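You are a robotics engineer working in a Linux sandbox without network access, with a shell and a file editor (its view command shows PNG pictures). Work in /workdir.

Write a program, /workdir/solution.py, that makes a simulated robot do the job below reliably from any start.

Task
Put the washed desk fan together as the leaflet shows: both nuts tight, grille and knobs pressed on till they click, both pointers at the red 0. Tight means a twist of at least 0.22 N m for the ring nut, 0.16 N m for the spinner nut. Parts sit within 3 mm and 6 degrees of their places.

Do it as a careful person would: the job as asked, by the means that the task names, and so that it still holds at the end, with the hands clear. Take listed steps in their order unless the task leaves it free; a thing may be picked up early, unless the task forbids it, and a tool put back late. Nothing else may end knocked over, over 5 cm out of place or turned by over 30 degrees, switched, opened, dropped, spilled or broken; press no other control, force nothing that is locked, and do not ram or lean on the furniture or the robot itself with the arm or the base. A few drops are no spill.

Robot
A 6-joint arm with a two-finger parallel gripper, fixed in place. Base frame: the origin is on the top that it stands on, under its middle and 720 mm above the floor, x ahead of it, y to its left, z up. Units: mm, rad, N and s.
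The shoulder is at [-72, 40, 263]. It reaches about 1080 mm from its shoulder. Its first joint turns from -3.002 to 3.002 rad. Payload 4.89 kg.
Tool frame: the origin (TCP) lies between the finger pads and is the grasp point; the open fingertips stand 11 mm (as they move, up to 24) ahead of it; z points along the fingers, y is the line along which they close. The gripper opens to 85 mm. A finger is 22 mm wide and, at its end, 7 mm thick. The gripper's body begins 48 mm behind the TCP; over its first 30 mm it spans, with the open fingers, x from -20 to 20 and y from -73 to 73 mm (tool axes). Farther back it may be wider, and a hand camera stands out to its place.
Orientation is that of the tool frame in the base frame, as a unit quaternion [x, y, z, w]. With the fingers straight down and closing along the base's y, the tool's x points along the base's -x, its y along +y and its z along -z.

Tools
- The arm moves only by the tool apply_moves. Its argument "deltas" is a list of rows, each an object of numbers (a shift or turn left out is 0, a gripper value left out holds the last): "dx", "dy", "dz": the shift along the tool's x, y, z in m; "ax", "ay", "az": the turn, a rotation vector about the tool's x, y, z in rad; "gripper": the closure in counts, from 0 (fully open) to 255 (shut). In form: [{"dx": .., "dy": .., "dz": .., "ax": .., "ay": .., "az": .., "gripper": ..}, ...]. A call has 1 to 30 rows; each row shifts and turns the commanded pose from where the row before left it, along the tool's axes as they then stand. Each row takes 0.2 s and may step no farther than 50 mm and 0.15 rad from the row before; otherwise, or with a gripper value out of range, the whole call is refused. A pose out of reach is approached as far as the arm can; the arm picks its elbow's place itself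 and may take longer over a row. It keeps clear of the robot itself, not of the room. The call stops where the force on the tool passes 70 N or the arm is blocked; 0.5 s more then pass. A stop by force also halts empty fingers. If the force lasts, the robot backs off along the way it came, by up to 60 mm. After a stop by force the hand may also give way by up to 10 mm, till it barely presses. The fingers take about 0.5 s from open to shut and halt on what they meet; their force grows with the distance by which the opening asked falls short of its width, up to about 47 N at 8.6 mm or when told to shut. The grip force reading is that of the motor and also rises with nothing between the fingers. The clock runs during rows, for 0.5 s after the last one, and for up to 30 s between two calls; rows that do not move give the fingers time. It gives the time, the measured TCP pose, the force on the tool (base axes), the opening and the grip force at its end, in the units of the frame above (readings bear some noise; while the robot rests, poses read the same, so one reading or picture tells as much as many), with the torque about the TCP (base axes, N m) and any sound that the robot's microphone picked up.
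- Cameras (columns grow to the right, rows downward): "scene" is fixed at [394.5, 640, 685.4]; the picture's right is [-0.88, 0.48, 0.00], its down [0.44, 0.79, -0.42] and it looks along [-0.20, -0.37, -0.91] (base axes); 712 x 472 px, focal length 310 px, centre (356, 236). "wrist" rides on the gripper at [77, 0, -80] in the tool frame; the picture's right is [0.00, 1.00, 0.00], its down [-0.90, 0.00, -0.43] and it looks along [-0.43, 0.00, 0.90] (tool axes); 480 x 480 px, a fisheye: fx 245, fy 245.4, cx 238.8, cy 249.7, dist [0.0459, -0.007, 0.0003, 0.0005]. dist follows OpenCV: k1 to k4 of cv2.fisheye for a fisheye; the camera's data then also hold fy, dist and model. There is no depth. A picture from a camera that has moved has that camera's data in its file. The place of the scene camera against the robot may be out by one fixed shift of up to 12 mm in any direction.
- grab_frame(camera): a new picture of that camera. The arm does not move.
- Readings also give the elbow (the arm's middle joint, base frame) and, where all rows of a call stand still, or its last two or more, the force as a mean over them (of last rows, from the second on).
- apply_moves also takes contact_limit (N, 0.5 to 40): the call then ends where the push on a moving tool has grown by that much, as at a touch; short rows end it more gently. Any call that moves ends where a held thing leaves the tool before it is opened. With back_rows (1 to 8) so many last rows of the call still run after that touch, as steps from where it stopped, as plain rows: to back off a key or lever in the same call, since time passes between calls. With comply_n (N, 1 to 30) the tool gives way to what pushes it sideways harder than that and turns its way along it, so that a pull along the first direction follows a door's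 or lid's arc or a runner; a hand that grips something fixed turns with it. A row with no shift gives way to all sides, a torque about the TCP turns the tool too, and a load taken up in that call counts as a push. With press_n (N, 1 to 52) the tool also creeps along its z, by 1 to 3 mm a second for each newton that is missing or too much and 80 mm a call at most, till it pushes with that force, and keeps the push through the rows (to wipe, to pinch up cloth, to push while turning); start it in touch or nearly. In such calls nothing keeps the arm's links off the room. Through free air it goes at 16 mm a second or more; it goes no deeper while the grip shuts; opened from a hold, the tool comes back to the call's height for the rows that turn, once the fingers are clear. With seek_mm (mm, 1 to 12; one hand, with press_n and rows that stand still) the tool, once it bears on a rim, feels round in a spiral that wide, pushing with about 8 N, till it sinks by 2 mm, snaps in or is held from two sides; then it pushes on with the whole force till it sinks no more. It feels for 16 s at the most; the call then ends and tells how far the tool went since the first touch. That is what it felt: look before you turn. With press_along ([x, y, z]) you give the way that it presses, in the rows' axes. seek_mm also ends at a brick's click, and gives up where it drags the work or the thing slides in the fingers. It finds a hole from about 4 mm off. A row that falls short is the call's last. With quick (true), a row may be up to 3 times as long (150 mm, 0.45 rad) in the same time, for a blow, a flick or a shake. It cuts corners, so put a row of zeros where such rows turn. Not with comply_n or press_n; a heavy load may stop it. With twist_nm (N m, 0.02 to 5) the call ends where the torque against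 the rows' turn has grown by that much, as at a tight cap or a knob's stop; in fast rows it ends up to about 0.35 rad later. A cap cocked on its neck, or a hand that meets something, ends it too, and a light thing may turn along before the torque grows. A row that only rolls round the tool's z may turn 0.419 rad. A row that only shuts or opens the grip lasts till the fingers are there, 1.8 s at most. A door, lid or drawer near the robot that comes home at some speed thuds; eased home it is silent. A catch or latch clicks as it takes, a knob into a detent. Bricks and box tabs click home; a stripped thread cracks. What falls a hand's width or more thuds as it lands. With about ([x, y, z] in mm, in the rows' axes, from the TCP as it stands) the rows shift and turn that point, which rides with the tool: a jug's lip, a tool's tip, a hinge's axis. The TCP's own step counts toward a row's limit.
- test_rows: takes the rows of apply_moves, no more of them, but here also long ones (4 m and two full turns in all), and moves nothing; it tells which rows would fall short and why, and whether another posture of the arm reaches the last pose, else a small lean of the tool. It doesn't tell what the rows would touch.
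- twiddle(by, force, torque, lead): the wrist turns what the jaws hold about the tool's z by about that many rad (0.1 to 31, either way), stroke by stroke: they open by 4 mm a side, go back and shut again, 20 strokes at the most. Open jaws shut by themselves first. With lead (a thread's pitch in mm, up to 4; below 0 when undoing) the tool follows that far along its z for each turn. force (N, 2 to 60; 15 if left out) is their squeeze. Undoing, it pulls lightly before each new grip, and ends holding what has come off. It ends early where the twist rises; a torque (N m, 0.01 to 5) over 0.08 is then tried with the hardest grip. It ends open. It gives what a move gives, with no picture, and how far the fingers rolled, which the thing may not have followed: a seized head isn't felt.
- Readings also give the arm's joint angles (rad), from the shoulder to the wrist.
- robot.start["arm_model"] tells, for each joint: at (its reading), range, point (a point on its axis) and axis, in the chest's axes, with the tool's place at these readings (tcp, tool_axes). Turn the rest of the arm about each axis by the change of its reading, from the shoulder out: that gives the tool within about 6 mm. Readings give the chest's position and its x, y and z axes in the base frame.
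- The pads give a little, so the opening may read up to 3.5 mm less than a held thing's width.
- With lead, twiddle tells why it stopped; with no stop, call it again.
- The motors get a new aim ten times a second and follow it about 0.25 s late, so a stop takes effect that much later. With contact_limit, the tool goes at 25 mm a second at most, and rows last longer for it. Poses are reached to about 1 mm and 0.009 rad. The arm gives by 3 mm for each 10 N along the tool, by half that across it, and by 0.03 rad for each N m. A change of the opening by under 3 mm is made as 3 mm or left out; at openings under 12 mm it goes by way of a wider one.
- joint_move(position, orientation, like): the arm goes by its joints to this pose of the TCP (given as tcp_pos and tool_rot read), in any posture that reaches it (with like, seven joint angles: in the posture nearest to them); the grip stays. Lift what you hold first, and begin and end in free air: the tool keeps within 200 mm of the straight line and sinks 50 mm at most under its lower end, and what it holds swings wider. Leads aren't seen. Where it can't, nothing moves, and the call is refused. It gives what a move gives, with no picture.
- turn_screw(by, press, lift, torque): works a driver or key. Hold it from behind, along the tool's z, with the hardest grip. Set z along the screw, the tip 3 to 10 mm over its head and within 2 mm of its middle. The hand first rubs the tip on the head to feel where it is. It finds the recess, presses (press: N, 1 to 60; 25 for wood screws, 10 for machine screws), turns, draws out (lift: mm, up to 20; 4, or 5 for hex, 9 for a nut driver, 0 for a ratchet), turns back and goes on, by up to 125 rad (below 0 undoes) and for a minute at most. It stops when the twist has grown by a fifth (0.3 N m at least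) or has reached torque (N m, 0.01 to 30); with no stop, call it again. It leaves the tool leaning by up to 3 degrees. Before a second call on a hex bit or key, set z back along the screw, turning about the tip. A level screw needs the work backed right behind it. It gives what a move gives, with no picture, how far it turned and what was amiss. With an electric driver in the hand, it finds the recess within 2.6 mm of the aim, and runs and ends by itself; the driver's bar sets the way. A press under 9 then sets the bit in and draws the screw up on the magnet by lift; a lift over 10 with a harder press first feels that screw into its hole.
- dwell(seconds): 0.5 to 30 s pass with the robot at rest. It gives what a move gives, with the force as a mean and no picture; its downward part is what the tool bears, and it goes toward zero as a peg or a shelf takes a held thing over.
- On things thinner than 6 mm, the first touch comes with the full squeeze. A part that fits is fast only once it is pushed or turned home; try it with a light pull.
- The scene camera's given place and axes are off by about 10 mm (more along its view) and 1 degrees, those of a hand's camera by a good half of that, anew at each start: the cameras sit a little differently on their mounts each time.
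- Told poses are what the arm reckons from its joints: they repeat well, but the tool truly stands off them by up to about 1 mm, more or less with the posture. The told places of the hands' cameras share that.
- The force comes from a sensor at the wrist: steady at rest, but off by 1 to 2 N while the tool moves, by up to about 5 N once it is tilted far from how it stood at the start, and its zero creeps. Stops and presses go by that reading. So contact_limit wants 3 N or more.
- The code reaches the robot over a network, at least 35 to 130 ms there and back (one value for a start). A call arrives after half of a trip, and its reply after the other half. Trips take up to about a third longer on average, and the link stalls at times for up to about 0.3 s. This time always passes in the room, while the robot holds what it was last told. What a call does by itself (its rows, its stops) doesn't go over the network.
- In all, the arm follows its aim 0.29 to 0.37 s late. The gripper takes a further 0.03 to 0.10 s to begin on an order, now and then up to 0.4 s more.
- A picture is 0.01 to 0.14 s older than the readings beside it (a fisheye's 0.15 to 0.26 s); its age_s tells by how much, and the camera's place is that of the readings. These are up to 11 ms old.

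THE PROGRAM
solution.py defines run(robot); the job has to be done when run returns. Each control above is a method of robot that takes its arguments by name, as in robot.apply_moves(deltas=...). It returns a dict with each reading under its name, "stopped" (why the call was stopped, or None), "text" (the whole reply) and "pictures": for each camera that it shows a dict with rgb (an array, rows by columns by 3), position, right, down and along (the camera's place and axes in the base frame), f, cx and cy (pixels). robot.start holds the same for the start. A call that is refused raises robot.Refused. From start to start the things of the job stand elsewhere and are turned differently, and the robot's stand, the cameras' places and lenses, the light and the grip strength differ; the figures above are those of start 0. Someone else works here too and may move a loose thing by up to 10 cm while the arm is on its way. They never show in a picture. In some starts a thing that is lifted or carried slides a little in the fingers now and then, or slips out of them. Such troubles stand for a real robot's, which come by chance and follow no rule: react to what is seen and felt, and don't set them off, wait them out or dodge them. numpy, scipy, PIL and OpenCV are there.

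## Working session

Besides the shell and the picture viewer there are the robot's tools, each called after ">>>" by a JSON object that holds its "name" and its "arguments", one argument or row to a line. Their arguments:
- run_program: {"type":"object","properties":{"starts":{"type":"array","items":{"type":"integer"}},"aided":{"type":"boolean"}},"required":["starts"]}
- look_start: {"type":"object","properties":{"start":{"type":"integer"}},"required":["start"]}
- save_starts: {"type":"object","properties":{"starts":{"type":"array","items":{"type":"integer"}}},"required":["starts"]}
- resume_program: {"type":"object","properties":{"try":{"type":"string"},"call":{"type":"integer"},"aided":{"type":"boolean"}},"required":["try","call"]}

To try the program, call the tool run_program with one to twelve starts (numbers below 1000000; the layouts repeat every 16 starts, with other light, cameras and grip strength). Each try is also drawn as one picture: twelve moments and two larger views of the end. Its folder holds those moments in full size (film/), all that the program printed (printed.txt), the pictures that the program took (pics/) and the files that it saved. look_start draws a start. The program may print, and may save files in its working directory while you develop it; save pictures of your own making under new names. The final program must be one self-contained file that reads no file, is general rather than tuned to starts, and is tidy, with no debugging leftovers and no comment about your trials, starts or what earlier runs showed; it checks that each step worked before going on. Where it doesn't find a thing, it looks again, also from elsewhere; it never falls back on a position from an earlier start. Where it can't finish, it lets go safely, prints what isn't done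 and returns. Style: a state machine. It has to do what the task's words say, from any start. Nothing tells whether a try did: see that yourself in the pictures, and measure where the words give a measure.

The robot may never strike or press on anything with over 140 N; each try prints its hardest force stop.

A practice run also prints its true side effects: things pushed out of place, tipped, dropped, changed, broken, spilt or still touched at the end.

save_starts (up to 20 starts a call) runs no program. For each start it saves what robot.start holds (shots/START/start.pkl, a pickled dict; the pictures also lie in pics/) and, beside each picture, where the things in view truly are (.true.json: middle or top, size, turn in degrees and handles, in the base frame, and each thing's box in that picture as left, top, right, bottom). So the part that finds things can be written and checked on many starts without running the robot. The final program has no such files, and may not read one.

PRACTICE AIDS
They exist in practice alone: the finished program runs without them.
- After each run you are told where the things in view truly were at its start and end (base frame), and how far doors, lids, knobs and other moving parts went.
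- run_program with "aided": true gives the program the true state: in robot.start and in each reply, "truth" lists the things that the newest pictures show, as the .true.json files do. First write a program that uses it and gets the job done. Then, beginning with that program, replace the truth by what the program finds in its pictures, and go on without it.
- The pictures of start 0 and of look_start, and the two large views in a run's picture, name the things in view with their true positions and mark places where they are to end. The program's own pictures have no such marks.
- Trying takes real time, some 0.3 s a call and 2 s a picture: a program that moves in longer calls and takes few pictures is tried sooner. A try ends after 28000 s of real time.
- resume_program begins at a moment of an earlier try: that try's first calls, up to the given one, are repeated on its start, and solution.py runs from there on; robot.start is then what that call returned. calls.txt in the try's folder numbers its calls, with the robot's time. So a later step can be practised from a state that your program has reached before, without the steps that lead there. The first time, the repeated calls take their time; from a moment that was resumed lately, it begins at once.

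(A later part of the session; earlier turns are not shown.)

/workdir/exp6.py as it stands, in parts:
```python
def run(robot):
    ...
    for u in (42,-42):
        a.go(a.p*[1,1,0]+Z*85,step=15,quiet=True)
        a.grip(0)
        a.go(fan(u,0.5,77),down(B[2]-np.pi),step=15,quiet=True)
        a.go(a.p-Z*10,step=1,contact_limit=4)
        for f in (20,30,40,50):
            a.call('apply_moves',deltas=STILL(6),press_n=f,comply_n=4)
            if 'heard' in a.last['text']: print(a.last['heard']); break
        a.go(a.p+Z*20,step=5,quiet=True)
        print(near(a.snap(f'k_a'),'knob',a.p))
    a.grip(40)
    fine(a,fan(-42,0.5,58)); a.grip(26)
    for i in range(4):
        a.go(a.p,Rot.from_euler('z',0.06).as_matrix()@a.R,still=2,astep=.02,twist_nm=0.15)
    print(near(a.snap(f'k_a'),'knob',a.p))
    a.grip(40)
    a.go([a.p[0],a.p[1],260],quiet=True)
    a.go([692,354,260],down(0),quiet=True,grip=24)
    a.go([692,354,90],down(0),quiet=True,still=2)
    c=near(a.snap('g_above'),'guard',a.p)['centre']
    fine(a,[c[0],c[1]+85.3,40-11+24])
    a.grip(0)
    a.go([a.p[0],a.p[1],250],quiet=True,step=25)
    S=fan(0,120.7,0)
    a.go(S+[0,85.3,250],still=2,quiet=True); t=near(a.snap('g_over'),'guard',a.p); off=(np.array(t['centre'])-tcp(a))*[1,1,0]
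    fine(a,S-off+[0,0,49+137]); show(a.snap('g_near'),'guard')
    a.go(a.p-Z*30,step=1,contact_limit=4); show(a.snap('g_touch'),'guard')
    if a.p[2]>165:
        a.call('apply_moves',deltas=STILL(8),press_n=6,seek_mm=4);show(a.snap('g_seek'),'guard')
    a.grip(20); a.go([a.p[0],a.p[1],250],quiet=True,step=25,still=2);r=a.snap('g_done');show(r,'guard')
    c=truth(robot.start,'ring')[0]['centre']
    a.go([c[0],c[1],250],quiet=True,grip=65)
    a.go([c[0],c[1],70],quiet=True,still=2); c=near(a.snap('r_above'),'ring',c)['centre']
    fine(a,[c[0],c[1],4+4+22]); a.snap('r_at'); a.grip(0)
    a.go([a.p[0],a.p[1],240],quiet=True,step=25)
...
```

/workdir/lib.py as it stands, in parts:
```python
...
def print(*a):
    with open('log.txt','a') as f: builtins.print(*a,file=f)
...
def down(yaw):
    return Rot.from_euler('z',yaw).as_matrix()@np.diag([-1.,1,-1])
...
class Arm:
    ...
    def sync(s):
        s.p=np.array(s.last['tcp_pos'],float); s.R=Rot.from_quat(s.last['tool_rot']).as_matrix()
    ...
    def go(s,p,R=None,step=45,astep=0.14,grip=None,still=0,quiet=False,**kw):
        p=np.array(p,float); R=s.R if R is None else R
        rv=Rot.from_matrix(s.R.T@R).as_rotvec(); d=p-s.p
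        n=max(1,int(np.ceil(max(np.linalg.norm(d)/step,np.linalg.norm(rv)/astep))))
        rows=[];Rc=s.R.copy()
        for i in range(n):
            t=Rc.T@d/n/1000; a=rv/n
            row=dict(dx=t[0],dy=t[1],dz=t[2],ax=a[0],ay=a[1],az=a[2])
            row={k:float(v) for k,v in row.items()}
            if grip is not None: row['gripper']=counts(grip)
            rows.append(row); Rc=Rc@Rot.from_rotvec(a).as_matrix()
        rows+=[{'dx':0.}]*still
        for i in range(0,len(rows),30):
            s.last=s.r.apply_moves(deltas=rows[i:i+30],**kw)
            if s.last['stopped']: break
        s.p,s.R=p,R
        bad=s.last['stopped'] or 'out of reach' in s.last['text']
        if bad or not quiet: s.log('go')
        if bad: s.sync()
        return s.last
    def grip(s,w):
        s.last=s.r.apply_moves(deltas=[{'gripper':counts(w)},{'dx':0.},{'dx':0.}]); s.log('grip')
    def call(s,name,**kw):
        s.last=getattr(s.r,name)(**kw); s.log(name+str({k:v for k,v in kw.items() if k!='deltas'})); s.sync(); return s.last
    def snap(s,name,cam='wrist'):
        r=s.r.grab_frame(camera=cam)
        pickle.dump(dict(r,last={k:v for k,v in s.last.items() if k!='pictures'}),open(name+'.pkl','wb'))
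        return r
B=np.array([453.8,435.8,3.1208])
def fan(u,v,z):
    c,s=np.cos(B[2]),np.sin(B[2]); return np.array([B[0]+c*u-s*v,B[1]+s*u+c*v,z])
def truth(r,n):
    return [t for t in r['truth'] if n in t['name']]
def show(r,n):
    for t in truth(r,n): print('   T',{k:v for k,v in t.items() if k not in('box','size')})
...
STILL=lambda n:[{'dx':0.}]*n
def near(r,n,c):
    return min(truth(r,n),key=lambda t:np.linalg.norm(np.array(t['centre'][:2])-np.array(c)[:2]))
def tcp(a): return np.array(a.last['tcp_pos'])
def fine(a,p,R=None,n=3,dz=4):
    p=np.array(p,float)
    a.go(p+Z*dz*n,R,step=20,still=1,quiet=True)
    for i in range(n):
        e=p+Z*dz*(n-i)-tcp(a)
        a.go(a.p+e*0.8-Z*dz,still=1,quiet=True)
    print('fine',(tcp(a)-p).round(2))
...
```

```bash
cd /workdir; cat runs/007*/log.txt | cut -c1-420; tail -2 runs/007*/calls.txt
```

```text
grip [410.6, 435.9, 57.2] e [0.  0.1 0. ] [0. 0. 0.] F [0.0, 0.1, 0.2] M [-0.02, -0.02, -0.01] w 39.6 0.2 t 77.5 
grip [410.7, 435.7, 84.5] e [ 0.1 -0.1 -0.5] [0. 0. 0.] F [-0.4, -0.1, -0.9] M [0.02, -0.06, -0.01] w 0.0 47.1 t 80.2 
go [412.4, 436.4, 72.1] e [0.6 0.2 5.1] [ 2. -2. -3.] F [-1.4, -0.3, 0.6] M [0.06, -0.22, -0.01] w 0.0 47.4 t 83.1 ['stopped in row 7: the force on the tool changed by as much as was asked; th']
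apply_moves{'press_n': 20, 'comply_n': 4} [412.7, 436.4, 71.8] e [ 0.3  0.  -0.3] [ 2. -2. -0.] F [-2.3, -2.7, 19.7] M [0.02, -0.1, 0.0] w 0.0 48.2 t 85.1 
apply_moves{'press_n': 30, 'comply_n': 4} [412.8, 436.4, 71.7] e [ 0.1  0.  -0.1] [ 2. -2. -0.] F [-3.7, -1.9, 29.3] M [-0.05, -0.06, 0.0] w 0.0 48.7 t 87.1 
apply_moves{'press_n': 40, 'comply_n': 4} [412.7, 436.2, 70.7] e [-0.1 -0.2 -1. ] [0. 4. 2.] F [-2.2, -2.0, 38.5] M [-0.05, -0.09, 0.01] w 0.0 49.2 t 89.0 ['heard: snap']
snap
{'name': 'pointer knob', 'centre': [412.0, 436.0, 38.0], 'size': [28.0, 28.0, 19.0], 'yaw': 178.0, 'tilt': 0, 'foot_top_z': [28.0, 47.0]}
grip [409.7, 433.8, 70.9] e [ -3.   -2.4 -14.1] [-10.   4.  -2.] F [-3.2, -0.8, 6.8] M [-0.12, -0.18, -0.03] w 0.0 49.0 t 93.2 
go [491.2, 432.9, 58.6] e [-4.6 -1.5 -8.4] [-10.  18.   3.] F [-4.5, 0.5, 0.6] M [-0.04, -0.09, -0.02] w 0.0 48.7 t 96.6 ['stopped in row 4: the force on the tool changed by as much as was asked; th']
apply_moves{'press_n': 20, 'comply_n': 4} [491.4, 432.3, 51.8] e [ 0.2 -0.6 -6.8] [ -0. -18.  -2.] F [-6.3, -2.6, 18.3] M [0.0, -0.35, -0.02] w 0.0 47.4 t 98.5 
apply_moves{'press_n': 30, 'comply_n': 4} [491.4, 432.1, 51.7] e [ 0.  -0.2 -0.1] [ 6. -0. -0.] F [-5.5, -1.2, 31.6] M [0.08, -0.47, 0.04] w 0.0 47.0 t 100.5 
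apply_moves{'press_n': 40, 'comply_n': 4} [491.4, 432.1, 51.7] e [0. 0. 0.] [0. 0. 0.] F [-5.2, -3.9, 40.9] M [0.05, -0.5, 0.0] w 0.0 47.7 t 102.5 
apply_moves{'press_n': 50, 'comply_n': 4} [491.4, 432.0, 51.7] e [ 0.  -0.1  0. ] [ 4. -0.  0.] F [-2.3, -1.8, 49.5] M [0.06, 0.44, -0.04] w 0.0 48.8 t 104.4 
{'name': 'pointer knob', 'centre': [433.0, 441.0, 38.0], 'size': [28.0, 28.0, 19.0], 'yaw': 172.0, 'tilt': 0, 'foot_top_z': [28.0, 47.0]}
grip [489.5, 430.3, 51.8] e [ -1.9  -1.7 -19.9] [-6.  6.  2.] F [-1.2, 0.5, 0.2] M [-0.08, -0.19, -0.01] w 40.0 0.1 t 108.1 
fine [0.22 0.17 0.6 ]
grip [495.8, 434.3, 58.5] e [ -4.1  -2.4 -22.2] [-12.  16.   2.] F [-1.2, 0.0, -0.3] M [-0.01, -0.17, -0.02] w 26.0 0.0 t 114.4 
go [495.4, 434.1, 58.5] e [ -4.5  -2.6 -22.2] [-12.  18.   2.] F [-2.7, -0.4, 0.2] M [-0.11, -0.25, -0.03] w 26.0 1.0 t 116.1 
go [494.6, 434.1, 58.4] e [ -5.3  -2.6 -22.3] [-15.  17.   2.] F [-3.5, -3.5, 0.8] M [-0.06, -0.05, -0.07] w 26.4 1.4 t 117.9 
go [494.2, 433.3, 58.4] e [ -5.7  -3.4 -22.3] [-12.  21.  -6.] F [-4.6, -5.9, 1.4] M [-0.04, 0.01, -0.12] w 26.4 2.1 t 119.7 
go [493.5, 432.7, 58.6] e [ -6.4  -4.  -22.1] [-18.  20.  -4.] F [-7.8, -7.8, 2.4] M [-0.16, -0.07, -0.16] w 26.4 3.2 t 121.4 
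{'name': 'pointer knob', 'centre': [516.0, 431.0, 39.0], 'size': [28.0, 28.0, 19.0], 'yaw': 151.0, 'tilt': 0, 'foot_top_z': [29.0, 48.0]}
grip [493.3, 432.4, 58.8] e [ -6.6  -4.3 -21.9] [-23.  22.  -8.] F [-1.8, 0.7, -0.2] M [-0.08, -0.28, 0.01] w 40.0 0.1 t 123.9 
fine [ 0.  -0.8 -0.2]
grip [692.1, 353.5, 52.9] e [ -4.1  -2.5 -24.8] [-8. 14.  4.] F [-0.8, -0.5, 0.4] M [0.1, -0.16, 0.0] w 2.4 52.7 t 135.8 
fine [-0.19 -0.23 -0.1 ]
   T {'name': 'rear guard', 'centre': [451.0, 314.0, 151.0], 'yaw': 56.0, 'tilt': 1, 'foot_top_z': [132.0, 170.0]}
go [448.2, 399.2, 182.4] e [-2.  -0.7  5. ] [-10.  14.   2.] F [-0.5, -0.8, 0.8] M [0.04, -0.13, -0.01] w 2.4 52.7 t 147.7 ['stopped in row 7: the force on the tool changed by as much as was asked; th']
   T {'name': 'rear guard', 'centre': [451.0, 314.0, 152.0], 'yaw': 56.0, 'tilt': 3, 'foot_top_z': [128.0, 176.0]}
apply_moves{'press_n': 6, 'seek_mm': 4} [449.0, 400.5, 174.8] e [ 0.8  1.3 -7.6] [-62. -12.  -6.] F [-0.7, -1.3, 2.3] M [-0.06, -0.13, 0.0] w 2.8 53.1 t 151.8 ['the tool went since the first touch: [0.7, 1.0, -7.2]', 'stopped in row 8: it sank and bears again, or is held from two sides; the c']
   T {'name': 'rear guard', 'centre': [452.0, 314.0, 154.0], 'yaw': 56.0, 'tilt': 10, 'foot_top_z': [116.0, 192.0]}
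grip [449.0, 400.3, 173.8] e [ 0.  -0.2 -1. ] [10. -4.  0.] F [-0.1, 0.4, 0.6] M [-0.07, -0.05, -0.01] w 20.0 0.4 t 153.5 
   T {'name': 'rear guard', 'centre': [442.0, 315.0, 144.0], 'yaw': 45.0, 'tilt': 30, 'foot_top_z': [67.0, 220.0]}
fine [ 0.2 -0.5  1.7]
grip [656.8, 468.6, 35.8] e [0.6 1.6 5.1] [18. -6.  2.] F [-2.2, -0.8, 10.6] M [0.21, -0.24, 0.0] w 46.0 58.6 t 165.9 
[ 0.7 -1.6 -0. ]
fine [-1.29  0.97 -2.4 ]
   T {'name': 'ring nut', 'centre': [452.0, 314.0, 141.0], 'yaw': 113.0, 'tilt': 64, 'foot_top_z': [107.0, 174.0]}
go [451.1, 314.7, 151.0] e [ 3.3 -2.6 24. ] [ 8.  7. 18.] F [7.8, -1.2, 4.1] M [-0.15, 0.13, 0.24] w 45.6 55.7 t 179.1 ['stopped in row 12: the force on the tool changed by as much as was asked; t']
   T {'name': 'ring nut', 'centre': [453.0, 314.0, 133.0], 'yaw': 114.0, 'tilt': 64, 'foot_top_z': [100.0, 166.0]}
126 179.1 s apply_moves
127 179.2 s grab_frame
```

```bash
cd /workdir; python3 - <<'EOF'
s=open('exp6.py').read()
s=s.replace("a.go(a.p+Z*20,step=5,quiet=True)","a.go(a.p+Z*35,step=5,still=2); a.sync()")
s=s.replace("fine(a,fan(-42,0.5,58)); a.grip(26)","fine(a,fan(-42,0.5,58),down(B[2]-np.pi)); a.grip(22)")
s=s.replace("a.go(a.p-Z*30,step=1,contact_limit=4); show(a.snap('g_touch')","a.go(a.p-Z*30,step=1,contact_limit=3); show(a.snap('g_touch')")
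open('exp6.py','w').write(s)
s=open('lib.py').read()
s=s.replace("""    p=np.array(p,float)
    a.go(p+Z*dz*n,R,step=20""","""    p=np.array(p,float); R=a.R if R is None else R
    if np.linalg.norm(tcp(a)-a.p)>2: a.sync()
    a.go(p+Z*dz*n,R,step=20""")
open('lib.py','w').write(s)
EOF
cat lib.py exp6.py > solution.py
```

```text
(no output)
```

>>> {"name": "resume_program", "arguments": {
  "try": "005_start8",
  "call": 52,
  "aided": true
}}

```text
start 8: the program ran to its end; ended at 183 s after 72 calls; force stops 0; side effects: breeze ring is still touched; picture: runs/008_start8/film.png
truly, at the start (base frame, mm): desk fan base middle [452.0, 349.0, 89.0], turned 179.0 degrees; rear guard middle [692.0, 269.0, 22.0], turned 54.0 degrees; three-winged rotor middle [249.0, 423.0, 20.0], turned -163.0 degrees; pointer knob middle [871.0, 436.0, 14.0], turned -80.0 degrees; pointer knob middle [739.0, 454.0, 14.0], turned 168.0 degrees; ring nut middle [656.0, 468.0, 12.0], turned 140.0 degrees; spinner nut middle [55.0, 463.0, 13.0], turned -65.0 degrees; front grille middle [124.0, 276.0, 40.0], turned 177.0 degrees; desk fan leaflet middle [556.0, -58.0, 133.0], turned 178.0 degrees; blue parts tray middle [751.0, 326.0, 7.0], turned 177.0 degrees
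truly, at the end (base frame, mm): desk fan base middle [452.0, 348.0, 89.0], turned 179.0 degrees; rear guard middle [699.0, 266.0, 22.0], turned 57.0 degrees; three-winged rotor middle [249.0, 423.0, 20.0], turned -163.0 degrees; pointer knob middle [496.0, 434.0, 38.0], turned 178.0 degrees; pointer knob middle [412.0, 436.0, 38.0], turned 178.0 degrees; ring nut middle [452.0, 315.0, 130.0], turned 137.0 degrees; spinner nut middle [55.0, 463.0, 13.0], turned -65.0 degrees; front grille middle [124.0, 276.0, 40.0], turned 177.0 degrees; teal parts tray middle [177.0, 338.0, 7.0], turned 177.0 degrees; blue parts tray middle [753.0, 323.0, 7.0], turned 177.0 degrees; desk fan leaflet middle [556.0, -58.0, 133.0], turned 178.0 degrees
```

```bash
cd /workdir; cat runs/008*/log.txt | cut -c1-320 | sed "s/'size': [^]]*],//" | tail -n +7; tail -2 runs/008*/calls.txt
```

```text
snap
go [410.4, 434.5, 89.5] e [ -2.3  -1.7 -16.2] [-10.   4.   0.] F [-1.0, -0.6, -0.3] M [0.08, -0.15, -0.02] w 0.0 47.1 t 91.8 
{'name': 'pointer knob', 'centre': [412.0, 436.0, 38.0],  'yaw': 178.0, 'tilt': 0, 'foot_top_z': [28.0, 47.0]}
grip [410.1, 434.5, 85.0] e [-0.3  0.   0. ] [0. 0. 0.] F [-0.3, -0.3, -0.3] M [0.06, -0.05, 0.0] w 0.0 47.2 t 94.2 
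go [495.3, 434.6, 71.9] e [-0.5  0.2  4.9] [-4.  2. -1.] F [-1.3, 0.1, 0.4] M [-0.03, -0.2, 0.01] w 0.0 47.2 t 98.2 ['stopped in row 7: the force on the tool changed by as much as was asked; th']
apply_moves{'press_n': 20, 'comply_n': 4} [495.5, 434.7, 71.6] e [ 0.2  0.1 -0.3] [ 2. -4.  0.] F [-3.2, -3.0, 20.4] M [-0.02, -0.01, 0.0] w 0.0 48.3 t 100.1 
apply_moves{'press_n': 30, 'comply_n': 4} [495.5, 434.6, 71.4] e [ 0.  -0.1 -0.2] [ 4. -2.  0.] F [-4.7, -2.4, 29.3] M [-0.06, 0.02, -0.01] w 0.0 49.0 t 102.1 
apply_moves{'press_n': 40, 'comply_n': 4} [495.2, 434.0, 70.8] e [-0.3 -0.6 -0.6] [ 2. -2.  0.] F [-3.9, -2.5, 40.5] M [-0.01, 0.08, 0.0] w 0.0 48.8 t 104.0 ['heard: snap']
snap
go [492.6, 431.9, 87.6] e [ -2.6  -2.1 -18.2] [-6. 14.  0.] F [-0.7, 0.6, -0.7] M [-0.08, -0.12, -0.01] w 0.0 47.3 t 106.6 
{'name': 'pointer knob', 'centre': [496.0, 434.0, 38.0],  'yaw': 164.0, 'tilt': 0, 'foot_top_z': [28.0, 47.0]}
grip [492.6, 432.0, 87.5] e [ 0.   0.1 -0.1] [0. 0. 0.] F [-0.8, 0.6, -0.6] M [-0.09, -0.15, -0.01] w 40.0 0.1 t 108.5 
fine [0.22 0.07 0.7 ]
grip [495.9, 434.2, 58.7] e [ 0.2 -0.2  0.5] [ 4. -6.  5.] F [-0.8, -0.1, -0.1] M [-0.01, -0.12, -0.01] w 27.6 34.4 t 114.6 
go [495.9, 434.2, 58.7] e [ 0.2 -0.2  0.5] [ 4. -6.  5.] F [-0.8, 0.1, -0.2] M [-0.01, -0.11, -0.03] w 27.6 34.4 t 116.8 
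go [495.9, 434.2, 58.7] e [ 0.2 -0.2  0.5] [ 4. -6.  1.] F [-1.6, 0.0, 0.3] M [0.01, -0.23, -0.02] w 27.6 34.0 t 118.9 
go [495.9, 434.3, 58.7] e [ 0.2 -0.1  0.5] [ 4. -6.  1.] F [-0.9, 0.5, 0.0] M [-0.07, -0.13, -0.04] w 27.6 34.5 t 121.1 
go [495.9, 434.3, 58.7] e [ 0.2 -0.1  0.5] [ 4. -4.  1.] F [-1.3, -0.1, 0.1] M [0.01, -0.2, -0.03] w 27.6 33.9 t 123.2 
{'name': 'pointer knob', 'centre': [495.0, 434.0, 38.0],  'yaw': 178.0, 'tilt': 0, 'foot_top_z': [28.0, 47.0]}
grip [495.9, 434.3, 58.7] e [ 0.2 -0.1  0.5] [ 4. -4.  1.] F [-1.3, -0.2, 0.2] M [0.03, -0.21, 0.0] w 40.0 0.1 t 124.9 
fine [0.3 0.  0.2]
grip [692.2, 354.3, 53.2] e [0.  0.9 1. ] [ 2. -6.  6.] F [-1.5, -0.3, 0.5] M [0.05, -0.22, -0.02] w 2.4 52.6 t 137.1 
go [691.8, 354.2, 144.2] e [  -0.4    0.8 -105.8] [ 2. -8.  6.] F [-0.6, 0.1, -0.3] M [-0.02, -0.12, -0.02] w 0.0 44.1 t 138.4 ['stopped in row 4: the held thing left the tool; the commanded pose is now t']
fine [-0.19 -0.33  0.2 ]
   T {'name': 'rear guard', 'centre': [696.0, 271.0, 22.0], 'yaw': 57.0, 'tilt': 0, 'foot_top_z': [4.0, 40.0]}
go [206.3, 445.1, 155.7] e [-0.7  0.7 -1.2] [-0.  2.  0.] F [-0.8, 0.3, -0.1] M [-0.04, -0.1, 0.0] w 0.0 44.6 t 154.8 
   T {'name': 'rear guard', 'centre': [696.0, 271.0, 22.0], 'yaw': 57.0, 'tilt': 0, 'foot_top_z': [4.0, 40.0]}
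grip [206.3, 445.2, 155.7] e [-0.7  0.8 -1.2] [0. 0. 0.] F [-0.8, -0.2, 0.0] M [0.02, -0.11, -0.01] w 20.0 0.0 t 156.5 
   T {'name': 'rear guard', 'centre': [696.0, 271.0, 22.0], 'yaw': 57.0, 'tilt': 0, 'foot_top_z': [4.0, 40.0]}
fine [ 0.2  0.  -0.2]
grip [657.0, 468.4, 34.3] e [0.4 0.6 2.9] [ 6. -2. -2.] F [0.9, -0.1, 8.1] M [0.15, -0.06, -0.04] w 46.0 58.5 t 170.1 
[ 0.8 -0.2 -0. ]
fine [-0.09 -0.13 -0.4 ]
   T {'name': 'ring nut', 'centre': [452.0, 315.0, 139.0], 'yaw': 138.0, 'tilt': 2, 'foot_top_z': [130.0, 148.0]}
go [451.2, 314.8, 152.6] e [-0.4 -0.1 20.8] [2. 0. 0.] F [-1.7, -0.8, 0.0] M [0.13, -0.18, 0.0] w 45.6 58.5 t 182.8 ['stopped in row 10: the force on the tool changed by as much as was asked; t']
   T {'name': 'ring nut', 'centre': [452.0, 315.0, 130.0], 'yaw': 137.0, 'tilt': 0, 'foot_top_z': [122.0, 138.0]}
123 182.8 s apply_moves
124 183.1 s grab_frame
```

```bash
cd /workdir; grep -n "124.9 s" runs/008*/calls.txt; cat > exp7.py <<'EOF'
def run(robot):
    a=Arm(robot)
    S=fan(0,120.7,0)
    c=truth(robot.start,'guard')[0]['centre'] if truth(robot.start,'guard') else [692,269]
    for i in range(3):
        a.go([a.p[0],a.p[1],260],quiet=True)
        a.go([c[0],c[1]+85,260],down(0),quiet=True,grip=24)
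        a.go([c[0],c[1]+85,90],down(0),quiet=True,still=2)
        c=near(a.snap('g_above'),'guard',a.p)['centre']
        fine(a,[c[0],c[1]+85.3,40-11+24],down(0))
        a.grip(0)
        if a.go([a.p[0],a.p[1],250],quiet=True,step=25)['stopped']: continue
        if not a.go(S+[0,85.3,250],still=2,quiet=True)['stopped']: break
    t=near(a.snap('g_over'),'guard',a.p); off=(np.array(t['centre'])-tcp(a))*[1,1,0]
    fine(a,S-off+[0,0,49+137],down(0)); show(a.snap('g_near'),'guard')
    a.go(a.p-Z*30,step=1,contact_limit=3); show(a.snap('g_touch'),'guard')
    if a.p[2]>165:
        a.call('apply_moves',deltas=STILL(8),press_n=6,seek_mm=4);show(a.snap('g_seek'),'guard')
    a.grip(20); a.go([a.p[0],a.p[1],250],quiet=True,step=25,still=2);r=a.snap('g_done');show(r,'guard');a.sync()
    c=[656,468]
    a.go([c[0],c[1],250],down(-1.2),quiet=True,grip=65)
    a.go([c[0],c[1],70],quiet=True,still=2); c=near(a.snap('r_above'),'ring',c)['centre']
    fine(a,[c[0],c[1],4+4+22]); a.snap('r_at'); a.grip(0)
    a.go([a.p[0],a.p[1],240],quiet=True,step=25)
    a.go(S+[0,0,220],down(0),still=2,quiet=True); t=near(a.snap('r_over'),'ring',a.p); off=(np.array(t['centre'])-tcp(a))*[1,1,0]; print(off)
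    fine(a,S+[0,0,26+135]); show(a.snap('r_near'),'ring')
    a.go(a.p-Z*30,step=1,contact_limit=4); show(a.snap('r_touch'),'ring')
    for i in range(3):
        r=a.call('twiddle',by=6,force=20,torque=0.3,lead=2);show(a.snap(f'r_tw{i}'),'ring')
EOF
cat lib.py exp7.py > solution.py
```

```text
83:83 124.9 s apply_moves
```

>>> {"name": "resume_program", "arguments": {
  "try": "008_start8",
  "call": 83,
  "aided": true
}}

```text
start 8: the program ran to its end; ended at 274 s after 47 calls; force stops 0; side effects: none; picture: runs/009_start8/film.png
truly, at the start (base frame, mm): desk fan base middle [452.0, 349.0, 89.0], turned 179.0 degrees; rear guard middle [692.0, 269.0, 22.0], turned 54.0 degrees; three-winged rotor middle [249.0, 423.0, 20.0], turned -163.0 degrees; pointer knob middle [871.0, 436.0, 14.0], turned -80.0 degrees; pointer knob middle [739.0, 454.0, 14.0], turned 168.0 degrees; ring nut middle [656.0, 468.0, 12.0], turned 140.0 degrees; spinner nut middle [55.0, 463.0, 13.0], turned -65.0 degrees; front grille middle [124.0, 276.0, 40.0], turned 177.0 degrees; desk fan leaflet middle [556.0, -58.0, 133.0], turned 178.0 degrees; blue parts tray middle [751.0, 326.0, 7.0], turned 177.0 degrees
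truly, at the end (base frame, mm): desk fan base middle [451.0, 348.0, 89.0], turned 179.0 degrees; rear guard middle [450.0, 314.0, 130.0], turned 56.0 degrees; three-winged rotor middle [249.0, 423.0, 20.0], turned -163.0 degrees; pointer knob middle [495.0, 433.0, 38.0], turned 177.0 degrees; pointer knob middle [411.0, 435.0, 38.0], turned 178.0 degrees; ring nut middle [450.0, 314.0, 127.0], turned -116.0 degrees; spinner nut middle [55.0, 463.0, 13.0], turned -65.0 degrees; front grille middle [124.0, 276.0, 40.0], turned 177.0 degrees; teal parts tray middle [177.0, 338.0, 7.0], turned 177.0 degrees; blue parts tray middle [751.0, 326.0, 7.0], turned 177.0 degrees; desk fan leaflet middle [556.0, -58.0, 133.0], turned 178.0 degrees
```

```bash
cd /workdir; cat runs/009*/log.txt | cut -c1-520 | sed "s/'size': [^]]*],//" ; tail -8 runs/009*/calls.txt
```

```text
fine [0.  0.1 0.1]
grip [692.0, 354.4, 53.0] e [ 0.1  0.7 -0.5] [-2. -4.  6.] F [-1.9, 0.1, 0.5] M [0.01, -0.26, -0.02] w 2.4 52.7 t 137.1 
fine [-0.19 -0.03  0.  ]
   T {'name': 'rear guard', 'centre': [451.0, 315.0, 154.0], 'yaw': 57.0, 'tilt': 1, 'foot_top_z': [135.0, 173.0]}
go [447.4, 399.5, 160.8] e [0.5 0.9 4.7] [-4. -4.  8.] F [-0.9, -0.1, 0.6] M [-0.02, -0.14, 0.0] w 2.4 52.7 t 153.6 ['stopped in row 29: the force on the tool changed by as much as was asked; t']
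   T {'name': 'rear guard', 'centre': [451.0, 315.0, 130.0], 'yaw': 57.0, 'tilt': 1, 'foot_top_z': [111.0, 149.0]}
grip [447.4, 399.5, 160.8] e [0. 0. 0.] [0. 0. 0.] F [-0.7, -0.2, 0.1] M [0.02, -0.1, 0.0] w 20.0 0.1 t 155.3 
   T {'name': 'rear guard', 'centre': [451.0, 315.0, 130.0], 'yaw': 57.0, 'tilt': 0, 'foot_top_z': [112.0, 148.0]}
fine [ 0.5 -0.2 -0.1]
grip [656.5, 467.8, 30.1] e [-0.5 -1.3 -0.9] [ 3.  5. -5.] F [-0.8, -0.3, 0.5] M [0.06, -0.12, -0.01] w 46.8 58.8 t 168.8 
[ 0.7 -0.1 -0. ]
fine [ 0.01 -0.23  0.4 ]
   T {'name': 'ring nut', 'centre': [452.0, 315.0, 144.0], 'yaw': -158.0, 'tilt': 0, 'foot_top_z': [135.0, 152.0]}
go [451.1, 314.8, 148.3] e [-1.5 -0.3 16.9] [ -4.   4. -10.] F [-1.3, -1.2, 0.1] M [0.14, -0.13, -0.02] w 46.4 56.1 t 183.2 ['stopped in row 14: the force on the tool changed by as much as was asked; t']
   T {'name': 'ring nut', 'centre': [451.0, 315.0, 130.0], 'yaw': -158.0, 'tilt': 0, 'foot_top_z': [122.0, 138.0]}
twiddle{'by': 6, 'force': 20, 'torque': 0.3, 'lead': 2} [450.4, 314.3, 147.0] e [-0.7 -0.5 -1.3] [ 15.   7. 285.] F [-0.5, 0.0, -0.5] M [0.0, -0.11, -0.03] w 68.0 0.1 t 212.2 ['fingers rolled: 6.004', 'strokes: 4']
   T {'name': 'ring nut', 'centre': [451.0, 315.0, 129.0], 'yaw': -142.0, 'tilt': 0, 'foot_top_z': [121.0, 137.0]}
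twiddle{'by': 6, 'force': 20, 'torque': 0.3, 'lead': 2} [451.3, 314.2, 146.2] e [ 0.9 -0.1 -0.8] [  5.   1. 286.] F [-0.5, 1.0, 0.1] M [-0.15, -0.11, -0.02] w 68.8 0.1 t 242.8 ['fingers rolled: 6.004', 'strokes: 4']
   T {'name': 'ring nut', 'centre': [451.0, 314.0, 128.0], 'yaw': -128.0, 'tilt': 0, 'foot_top_z': [120.0, 136.0]}
twiddle{'by': 6, 'force': 20, 'torque': 0.3, 'lead': 2} [451.1, 314.5, 145.4] e [-0.2  0.3 -0.8] [  6.  -7. 285.] F [-1.1, -0.2, -0.3] M [0.01, -0.18, -0.03] w 68.4 0.0 t 274.2 ['fingers rolled: 6.004', 'strokes: 4']
   T {'name': 'ring nut', 'centre': [450.0, 314.0, 127.0], 'yaw': -116.0, 'tilt': 0, 'foot_top_z': [119.0, 135.0]}
123 183.2 s apply_moves
124 183.3 s grab_frame
125 212.2 s twiddle
126 212.3 s grab_frame
127 242.8 s twiddle
128 242.9 s grab_frame
129 274.2 s twiddle
130 274.4 s grab_frame
```

```bash
cd /workdir; cat > exp8.py <<'EOF'
def run(robot):
    a=Arm(robot)
    for i in range(3):
        r=a.call('twiddle',by=15,force=20,torque=0.3,lead=1);show(a.snap(f'r_tw{i}'),'ring')
        if abs(r['fingers rolled'])<14.9: print(r['text'].split('chest axes')[1]); break
    a.grip(0)
    for i in range(3):
        a.go(a.p,Rot.from_euler('z',-0.06).as_matrix()@a.R,astep=.005,twist_nm=0.33,still=2)
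        if a.last['stopped']: break
    a.grip(65)
    a.go([a.p[0],a.p[1],250],quiet=True,step=25,still=2);a.sync()
    r=a.snap('r_done'); show(r,'ring'); show(r,'base')
    S=np.array(truth(r,'ring')[0]['centre'])*[1,1,0]
    c=np.array([251.7,419.4,0])
    a.go(c+Z*250,down(0),quiet=True,grip=50)
    a.go(c+Z*90,still=2,quiet=True); show(a.snap('o_above'),'rotor')
    a.go(c+Z*90,down(np.pi/2),still=2,quiet=True); a.snap('o_above2')
    fine(a,c+Z*62); 
    a.go(a.p-Z*20,step=1,contact_limit=3); show(a.snap('o_touch'),'rotor')
    a.go([a.p[0],a.p[1],max(a.p[2]+4,36-10+23)],still=1); a.grip(0)
    a.go([a.p[0],a.p[1],260],quiet=True,step=25)
    a.go(S+Z*260,down(0),still=2,quiet=True); show(a.snap('o_over'),'rotor')
    fine(a,S+Z*(178+45+4)); a.snap('o_near')
    a.go(a.p-Z*55,step=2,contact_limit=4); show(a.snap('o_touch2'),'rotor')
    if a.p[2]>200:
        a.call('apply_moves',deltas=STILL(8),press_n=6,seek_mm=4);show(a.snap('o_seek'),'rotor')
    a.grip(50); a.go([a.p[0],a.p[1],260],quiet=True,step=25,still=2);a.sync(); show(a.snap('o_done'),'rotor')
    c=np.array([55,463,0])
    a.go(c+Z*250,down(0.8),quiet=True,grip=42)
    a.go(c+Z*70,still=2,quiet=True); show(a.snap('s_above'),'spinner')
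    fine(a,c+Z*(4+2.5+23.6));a.snap('s_at'); a.grip(0)
    a.go([a.p[0],a.p[1],240],quiet=True,step=25)
    a.go(S+Z*240,down(0),still=2,quiet=True); show(a.snap('s_over'),'spinner')
    fine(a,S+Z*(178+26+3)); a.snap('s_near')
    a.go(a.p-Z*25,step=1,contact_limit=4); show(a.snap('s_touch2'),'spinner')
    r=a.call('twiddle',by=6,force=20,torque=0.22,lead=1);r=a.snap(f's_tw');show(r,'spinner');show(r,'rotor')
EOF
cat lib.py exp8.py > solution.py
```

```text
(no output)
```

>>> {"name": "resume_program", "arguments": {
  "try": "009_start8",
  "call": 129,
  "aided": true
}}

```text
start 8: the program ran to its end; ended at 475 s after 58 calls; force stops 0; side effects: none; picture: runs/010_start8/film.png
truly, at the start (base frame, mm): desk fan base middle [452.0, 349.0, 89.0], turned 179.0 degrees; rear guard middle [692.0, 269.0, 22.0], turned 54.0 degrees; three-winged rotor middle [249.0, 423.0, 20.0], turned -163.0 degrees; pointer knob middle [871.0, 436.0, 14.0], turned -80.0 degrees; pointer knob middle [739.0, 454.0, 14.0], turned 168.0 degrees; ring nut middle [656.0, 468.0, 12.0], turned 140.0 degrees; spinner nut middle [55.0, 463.0, 13.0], turned -65.0 degrees; front grille middle [124.0, 276.0, 40.0], turned 177.0 degrees; desk fan leaflet middle [556.0, -58.0, 133.0], turned 178.0 degrees; blue parts tray middle [751.0, 326.0, 7.0], turned 177.0 degrees
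truly, at the end (base frame, mm): desk fan base middle [449.0, 346.0, 89.0], turned 178.0 degrees; rear guard middle [447.0, 312.0, 130.0], turned 55.0 degrees; three-winged rotor middle [451.0, 316.0, 152.0], turned 113.0 degrees; pointer knob middle [494.0, 431.0, 38.0], turned 176.0 degrees; pointer knob middle [410.0, 434.0, 38.0], turned 177.0 degrees; ring nut middle [448.0, 313.0, 123.0], turned -164.0 degrees; spinner nut middle [448.0, 313.0, 183.0], turned -89.0 degrees; front grille middle [129.0, 273.0, 40.0], turned 176.0 degrees; teal parts tray middle [182.0, 335.0, 7.0], turned 176.0 degrees; blue parts tray middle [751.0, 326.0, 7.0], turned 177.0 degrees; desk fan leaflet middle [556.0, -58.0, 133.0], turned 178.0 degrees
```

```bash
cd /workdir; cat runs/010*/log.txt | cut -c1-520 | sed "s/'size': [^]]*],//" ; tail -4 runs/010*/calls.txt
```

```text
twiddle{'by': 15, 'force': 20, 'torque': 0.3, 'lead': 1} [447.3, 312.9, 143.9] e [-2.3 -0.8 -2.3] [    0.    11. -2434.] F [-0.8, -0.6, 0.0] M [0.08, -0.14, -0.02] w 69.6 0.0 t 333.2 ['fingers rolled: 14.992', 'strokes: 6']
   T {'name': 'ring nut', 'centre': [449.0, 313.0, 124.0], 'yaw': 116.0, 'tilt': 0, 'foot_top_z': [116.0, 132.0]}
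twiddle{'by': 15, 'force': 20, 'torque': 0.3, 'lead': 1} [447.7, 313.0, 143.9] e [0.4 0.1 0. ] [ -21.  -33. 2364.] F [-0.6, 0.4, 0.2] M [-0.07, -0.11, -0.03] w 69.6 0.0 t 369.5 ['fingers rolled: 4.765', 'strokes: 4']
   T {'name': 'ring nut', 'centre': [448.0, 313.0, 123.0], 'yaw': -164.0, 'tilt': 0, 'foot_top_z': [115.0, 131.0]}
: [[1.0, 0.0, 0.0], [0.0, 1.0, 0.0], [0.0, 0.0, 1.0]]
fingers rolled: 4.765
strokes: 4
stopped: the twist at the wrist rose to the torque asked for
grip [447.6, 313.0, 144.0] e [-0.1  0.   0.1] [-1.  2. -2.] F [-0.6, 0.4, -0.2] M [-0.26, -0.33, -0.43] w 46.8 57.7 t 371.2 
go [447.6, 313.0, 143.7] e [-0.1  0.  -0.2] [-1.  2. 47.] F [-1.7, 1.0, 0.0] M [-0.43, -0.51, 0.16] w 46.8 58.3 t 373.5 ['stopped in row 7: the torque grew by the amount asked; the commanded pose i']
grip [447.6, 313.0, 143.7] e [0. 0. 0.] [0. 0. 0.] F [-0.4, 0.2, -0.2] M [-0.04, -0.09, -0.02] w 65.6 0.1 t 375.0 
   T {'name': 'ring nut', 'centre': [448.0, 313.0, 123.0], 'yaw': -164.0, 'tilt': 0, 'foot_top_z': [115.0, 131.0]}
   T {'name': 'desk fan base', 'centre': [449.0, 346.0, 89.0], 'yaw': 178.0, 'tilt': 0, 'foot_top_z': [0.0, 178.0]}
   T {'name': 'three-winged rotor', 'centre': [249.0, 423.0, 20.0], 'yaw': -163.0, 'tilt': 0, 'foot_top_z': [4.0, 36.0]}
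fine [-0.2 -0.3  0.4]
go [251.7, 419.6, 44.2] e [-0.5 -0.1  2. ] [1. 1. 0.] F [-0.2, 0.1, 1.3] M [-0.02, -0.06, -0.01] w 50.4 0.3 t 394.6 ['stopped in row 20: the force on the tool changed by as much as was asked; t']
   T {'name': 'three-winged rotor', 'centre': [249.0, 423.0, 21.0], 'yaw': -163.0, 'tilt': 2, 'foot_top_z': [1.0, 40.0]}
go [251.8, 419.3, 48.8] e [ 0.1 -0.3 -0.2] [-0.  0. -3.] F [-1.1, 0.0, -0.8] M [-0.02, -0.21, -0.02] w 50.4 0.0 t 395.9 
grip [251.8, 419.3, 48.9] e [ 0.1 -0.3 -0.1] [0. 0. 0.] F [-0.9, -0.9, 0.4] M [0.09, -0.17, -0.01] w 33.2 57.7 t 397.4 
   T {'name': 'three-winged rotor', 'centre': [452.0, 317.0, 231.0], 'yaw': 114.0, 'tilt': 0, 'foot_top_z': [214.0, 247.0]}
fine [ 0.6 -0.3  0.1]
go [448.4, 312.6, 222.1] e [ 0.6  0.1 49.8] [-6. -4.  6.] F [-1.0, 0.1, -0.7] M [-0.03, -0.19, -0.01] w 33.2 57.2 t 410.2 ['stopped in row 5: the force on the tool changed by as much as was asked; th']
   T {'name': 'three-winged rotor', 'centre': [452.0, 316.0, 193.0], 'yaw': 114.0, 'tilt': 0, 'foot_top_z': [176.0, 210.0]}
apply_moves{'press_n': 6, 'seek_mm': 4} [447.8, 312.9, 180.9] e [ -0.6   0.3 -41.2] [ 2. -6.  0.] F [0.1, -0.1, 0.2] M [-0.06, -0.03, -0.01] w 33.2 57.3 t 417.9 ['the tool went since the first touch: [-0.8, 0.0, -32.0]', 'stopped in row 8: it sank and bears again, or is held from two sides; the c']
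   T {'name': 'three-winged rotor', 'centre': [451.0, 317.0, 152.0], 'yaw': 114.0, 'tilt': 1, 'foot_top_z': [135.0, 169.0]}
grip [447.8, 312.9, 180.9] e [0. 0. 0.] [0. 0. 0.] F [0.2, 0.0, 0.0] M [-0.03, -0.02, -0.02] w 50.4 0.0 t 419.6 
   T {'name': 'three-winged rotor', 'centre': [451.0, 317.0, 152.0], 'yaw': 113.0, 'tilt': 0, 'foot_top_z': [136.0, 168.0]}
   T {'name': 'spinner nut', 'centre': [55.0, 463.0, 13.0], 'yaw': -65.0, 'tilt': 0, 'foot_top_z': [4.0, 21.0]}
fine [-0.8  0.5  3.9]
grip [54.9, 464.6, 36.3] e [-0.1  1.4  7. ] [ 8. 12.  1.] F [-3.9, -1.9, 18.9] M [0.13, 0.15, 0.01] w 28.4 59.4 t 434.8 
   T {'name': 'spinner nut', 'centre': [449.0, 313.0, 217.0], 'yaw': -106.0, 'tilt': 1, 'foot_top_z': [208.0, 226.0]}
fine [-0.8 -0.2  0.9]
go [447.2, 312.8, 207.9] e [-0.5  0.  26.3] [2. 4. 4.] F [-0.7, -0.1, 0.6] M [0.0, -0.14, 0.01] w 28.0 58.8 t 446.9 ['stopped in row 3: the force on the tool changed by as much as was asked; th']
   T {'name': 'spinner nut', 'centre': [448.0, 313.0, 184.0], 'yaw': -106.0, 'tilt': 0, 'foot_top_z': [176.0, 193.0]}
twiddle{'by': 6, 'force': 20, 'torque': 0.22, 'lead': 1} [447.9, 312.5, 206.4] e [ 0.7 -0.3 -1.5] [  5.  -0. 285.] F [-0.8, -0.4, -0.3] M [0.03, -0.15, -0.01] w 42.0 0.0 t 475.0 ['fingers rolled: 6.004', 'strokes: 4']
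   T {'name': 'spinner nut', 'centre': [448.0, 313.0, 183.0], 'yaw': -89.0, 'tilt': 0, 'foot_top_z': [175.0, 192.0]}
   T {'name': 'three-winged rotor', 'centre': [451.0, 316.0, 152.0], 'yaw': 113.0, 'tilt': 0, 'foot_top_z': [136.0, 168.0]}
184 446.9 s apply_moves
185 447.0 s grab_frame
186 475.0 s twiddle
187 475.1 s grab_frame
```

```bash
cd /workdir; sed -n 129,133p runs/010*/calls.txt; cat > exp9.py <<'EOF'
NAME='ring';PRE=4.2
def run(robot):
    a=Arm(robot)
    if NAME=='spinner':
        for i in range(3):
            r=a.call('twiddle',by=25,force=15,torque=0.07,lead=1);q=a.snap(f's_tw');show(q,'spinner');show(q,'rotor')
            if r['stopped']: break
    a.grip(0)
    print(a.last["joints allow a turn about the tool's z of"])
    def roll(x,**k): a.go(a.p,Rot.from_euler('z',-x).as_matrix()@a.R,quiet=True,**k)
    if PRE:
        a.grip(60); roll(-2.5);roll(-2.3); a.grip(0); print(a.last["joints allow a turn about the tool's z of"])
        roll(PRE/2);roll(PRE/2)
        a.grip(60); roll(-3.14);a.grip(0)
    out=[]
    for i in range(45):
        roll(0.04,still=2)
        r=robot.dwell(seconds=0.5)
        out.append(r['moment'][2])
        if i%5==4 or 'heard' in a.last:
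            q=a.snap('x'); print(out,a.last.get('heard'),r.get('heard'),r['width'],[(t['name'][:6],t['yaw']) for t in q['truth'] if t['centre'][2]>80 and 'leaf' not in t['name']]); out=[]
    print(r['text'])
EOF
cat lib.py exp9.py > solution.py
```

```text
129 276.1 s twiddle
130 333.2 s twiddle
131 333.4 s grab_frame
132 369.5 s twiddle
133 369.6 s grab_frame
```

>>> {"name": "resume_program", "arguments": {
  "try": "010_start8",
  "call": 130,
  "aided": true
}}

```text
start 8: the program ran to its end; ended at 478 s after 109 calls; force stops 0; side effects: breeze ring is still touched; picture: runs/011_start8/film.png
truly, at the start (base frame, mm): desk fan base middle [452.0, 349.0, 89.0], turned 179.0 degrees; rear guard middle [692.0, 269.0, 22.0], turned 54.0 degrees; three-winged rotor middle [249.0, 423.0, 20.0], turned -163.0 degrees; pointer knob middle [871.0, 436.0, 14.0], turned -80.0 degrees; pointer knob middle [739.0, 454.0, 14.0], turned 168.0 degrees; ring nut middle [656.0, 468.0, 12.0], turned 140.0 degrees; spinner nut middle [55.0, 463.0, 13.0], turned -65.0 degrees; front grille middle [124.0, 276.0, 40.0], turned 177.0 degrees; desk fan leaflet middle [556.0, -58.0, 133.0], turned 178.0 degrees; blue parts tray middle [751.0, 326.0, 7.0], turned 177.0 degrees
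truly, at the end (base frame, mm): desk fan base middle [474.0, 330.0, 89.0], turned 121.0 degrees; rear guard middle [445.0, 312.0, 130.0], turned -1.0 degrees; three-winged rotor middle [249.0, 423.0, 20.0], turned -163.0 degrees; pointer knob middle [570.0, 339.0, 38.0], turned 120.0 degrees; pointer knob middle [526.0, 411.0, 38.0], turned 121.0 degrees; ring nut middle [445.0, 312.0, 123.0], turned 131.0 degrees; spinner nut middle [55.0, 463.0, 13.0], turned -65.0 degrees; front grille middle [124.0, 276.0, 40.0], turned 177.0 degrees; teal parts tray middle [177.0, 338.0, 7.0], turned 177.0 degrees; blue parts tray middle [762.0, 322.0, 7.0], turned 177.0 degrees; desk fan leaflet middle [556.0, -58.0, 133.0], turned 178.0 degrees
```

```bash
cd /workdir; cat runs/011*/log.txt | cut -c1-320 | sed "s/'size': [^]]*],//" | head -22; sed -i "s/NAME='ring';PRE=4.2/NAME='spinner';PRE=0/" exp9.py; cat lib.py exp9.py > solution.py
```

```text
grip [448.5, 312.8, 144.9] e [1.4 0.2 1. ] [-0. -3. -0.] F [1.4, -2.0, 2.6] M [0.03, -0.14, 0.0] w 46.8 58.6 t 334.9 
[1.047, -5.061]
grip [447.6, 312.9, 143.7] e [ 0.5  0.3 -0.2] [-0. -3. -0.] F [-0.8, -0.8, 0.2] M [0.09, -0.14, -0.02] w 60.4 0.1 t 336.5 
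grip [447.3, 313.1, 143.9] e [0.2 0.5 0. ] [ 1.  0. -4.] F [-1.0, -0.7, 0.3] M [0.07, -0.17, 0.0] w 46.4 58.4 t 346.9 
[5.76, -0.175]
grip [448.0, 311.3, 143.2] e [ 0.9 -1.3 -0.7] [-6.  4. -7.] F [-0.1, -0.1, -0.2] M [-0.01, -0.04, 0.0] w 60.0 0.1 t 356.4 
grip [447.0, 313.0, 144.2] e [-0.1  0.4  0.3] [ 2. -2. -4.] F [-0.4, 0.0, -0.6] M [-0.01, -0.08, -0.02] w 46.4 58.6 t 363.4 
[0.01, 0.01, 0.0, 0.01, 0.03] None None 46.4 [('desk f', 177.0), ('rear g', 55.0), ('ring n', -138.0)]
[0.01, -0.01, 0.01, 0.06, 0.09] None None 46.4 [('desk f', 177.0), ('rear g', 55.0), ('ring n', -149.0)]
[0.1, 0.16, 0.27, 0.24, 0.15] None None 46.4 [('desk f', 177.0), ('rear g', 55.0), ('ring n', -161.0)]
[0.54, 0.15, 0.36, 0.35, -0.05] None None 46.4 [('desk f', 171.0), ('rear g', 49.0), ('ring n', -172.0)]
[-0.13, 0.36, 0.18, 0.3, 0.38] None None 46.4 [('desk f', 163.0), ('rear g', 40.0), ('ring n', 176.0)]
[0.06, 0.07, 0.37, -0.09, 0.38] None None 46.4 [('desk f', 152.0), ('rear g', 29.0), ('ring n', 164.0)]
[0.22, 0.26, 0.37, -0.14, 0.42] None None 46.4 [('desk f', 141.0), ('rear g', 19.0), ('ring n', 153.0)]
[0.44, 0.6, 0.56, 0.05, -0.13] None None 46.4 [('desk f', 131.0), ('rear g', 9.0), ('ring n', 142.0)]
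[0.19, 0.34, 0.15, -0.13, 0.34] None None 46.4 [('desk f', 121.0), ('rear g', -1.0), ('ring n', 131.0)]
time_s: 477.6
tcp_pos: [447.0, 312.6, 143.8]
tool_rot: [-0.169, 0.986, 0.003, -0.003]
contact_force: [1.1, 1.4, -1.7]
mean force: [-0.38, -0.8, -0.5]
moment: [-0.32, -0.18, 0.34]
```

>>> {"name": "resume_program", "arguments": {
  "try": "010_start8",
  "call": 186,
  "aided": true
}}

```text
start 8: the program ran to its end; ended at 584 s after 102 calls; force stops 3, the hardest at 126 N; side effects: none; picture: runs/012_start8/film.png
truly, at the start (base frame, mm): desk fan base middle [452.0, 349.0, 89.0], turned 179.0 degrees; rear guard middle [692.0, 269.0, 22.0], turned 54.0 degrees; three-winged rotor middle [249.0, 423.0, 20.0], turned -163.0 degrees; pointer knob middle [871.0, 436.0, 14.0], turned -80.0 degrees; pointer knob middle [739.0, 454.0, 14.0], turned 168.0 degrees; ring nut middle [656.0, 468.0, 12.0], turned 140.0 degrees; spinner nut middle [55.0, 463.0, 13.0], turned -65.0 degrees; front grille middle [124.0, 276.0, 40.0], turned 177.0 degrees; desk fan leaflet middle [556.0, -58.0, 133.0], turned 178.0 degrees; blue parts tray middle [751.0, 326.0, 7.0], turned 177.0 degrees
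truly, at the end (base frame, mm): desk fan base middle [527.0, 304.0, 89.0], turned -162.0 degrees; rear guard middle [537.0, 272.0, 130.0], turned 76.0 degrees; three-winged rotor middle [253.0, 403.0, 20.0], turned -159.0 degrees; pointer knob middle [540.0, 400.0, 38.0], turned -163.0 degrees; pointer knob middle [460.0, 374.0, 38.0], turned -163.0 degrees; ring nut middle [537.0, 272.0, 123.0], turned -144.0 degrees; spinner nut middle [467.0, 290.0, 37.0], turned -176.0 degrees; front grille middle [130.0, 267.0, 40.0], turned 176.0 degrees; teal parts tray middle [184.0, 329.0, 7.0], turned 176.0 degrees; blue parts tray middle [789.0, 331.0, 7.0], turned -179.0 degrees; desk fan leaflet middle [556.0, -58.0, 133.0], turned 178.0 degrees
```

```bash
cd /workdir; cat runs/012*/log.txt | cut -c1-320 | sed "s/'size': [^]]*],//" | head -18; sed -n 186,192p runs/012*/calls.txt
```

```text
twiddle{'by': 25, 'force': 15, 'torque': 0.07, 'lead': 1} [436.7, 323.4, 197.4] e [0. 0. 0.] [0. 0. 0.] F [-0.4, 0.7, -0.4] M [-0.13, -0.09, -0.01] w 0.0 46.7 t 468.8 ['fingers rolled: 0.0', 'strokes: 0']
   T {'name': 'spinner nut', 'centre': [467.0, 290.0, 37.0], 'yaw': -176.0, 'tilt': 0, 'foot_top_z': [28.0, 45.0]}
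   T {'name': 'three-winged rotor', 'centre': [253.0, 403.0, 20.0], 'yaw': -159.0, 'tilt': 0, 'foot_top_z': [4.0, 36.0]}
grip [436.7, 323.4, 197.4] e [0. 0. 0.] [0. 0. 0.] F [-0.6, 0.6, -0.4] M [-0.12, -0.12, -0.01] w 0.0 46.8 t 470.3 
[3.491, -2.443]
[0.0, 0.0, -0.01, -0.02, -0.01] None None 0.0 [('desk f', -162.0), ('rear g', 76.0), ('ring n', -144.0)]
[-0.01, 0.02, -0.01, -0.01, -0.02] None None 0.0 [('desk f', -162.0), ('rear g', 76.0), ('ring n', -144.0)]
[-0.01, -0.02, -0.03, -0.01, -0.01] None None 0.0 [('desk f', -162.0), ('rear g', 76.0), ('ring n', -144.0)]
[-0.02, -0.01, -0.02, 0.0, 0.0] None None 0.0 [('desk f', -162.0), ('rear g', 76.0), ('ring n', -144.0)]
[-0.01, -0.01, -0.01, -0.01, -0.01] None None 0.0 [('desk f', -162.0), ('rear g', 76.0), ('ring n', -144.0)]
[-0.03, -0.02, -0.01, -0.01, -0.01] None None 0.0 [('desk f', -162.0), ('rear g', 76.0), ('ring n', -144.0)]
[-0.01, -0.02, -0.01, -0.02, 0.01] None None 0.0 [('desk f', -162.0), ('rear g', 76.0), ('ring n', -144.0)]
[0.0, 0.0, 0.01, -0.03, 0.0] None None 0.0 [('desk f', -162.0), ('rear g', 76.0), ('ring n', -144.0)]
[0.0, -0.01, -0.02, -0.01, -0.01] None None 0.0 [('desk f', -162.0), ('rear g', 76.0), ('ring n', -144.0)]
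time_s: 583.6
tcp_pos: [436.6, 323.1, 197.4]
tool_rot: [0.37, 0.928, -0.034, -0.017]
contact_force: [-1.2, 0.0, -0.2]
186 466.6 s twiddle
187 468.8 s twiddle
188 469.0 s grab_frame
189 470.3 s apply_moves
190 471.7 s apply_moves
191 472.8 s dwell
192 474.2 s apply_moves
```

```bash
cd /workdir; cat > exp10.py <<'EOF'
def run(robot):
    a=Arm(robot)
    a.go([250,450,300],down(0),still=2)
    def rows(poses):
        p,R=a.p,a.R;out=[]
        for q,S in poses:
            t=R.T@(np.array(q)-p)/1000; v=Rot.from_matrix(R.T@S).as_rotvec()
            out.append(dict(zip(('dx','dy','dz','ax','ay','az'),map(float,np.r_[t,v])))); p,R=np.array(q,float),S
        return out
    r=robot.test_rows(deltas=rows([([124,276,300],down(0))]));print(r['text'],r.keys())
    r=robot.test_rows(deltas=rows([([324,276,300],down(0))]));print(r['text'],r.keys()); good=r['text']
    for yaw in (0,1.5,-1.5,3.1):
        for z in (85,170,280):
            line=[]
            for x in (60,140,220):
                ok=[y for y in (340,310,280,260,240,220,190) if 'short' not in robot.test_rows(deltas=rows([([250,450,z],down(yaw)),([x,y,z],down(yaw))]))['text'].replace(good,'')]
                line.append((x,min(ok) if ok else None))
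            print(yaw,z,line)
    for z in (30,100,200,300):
        print(z,[x for x in (850,900,950,1000,1050) if 'short' not in robot.test_rows(deltas=rows([([x,470,z],down(0))]))['text'].replace(good,'')])
EOF
cat lib.py exp10.py > solution.py
```

```text
(no output)
```

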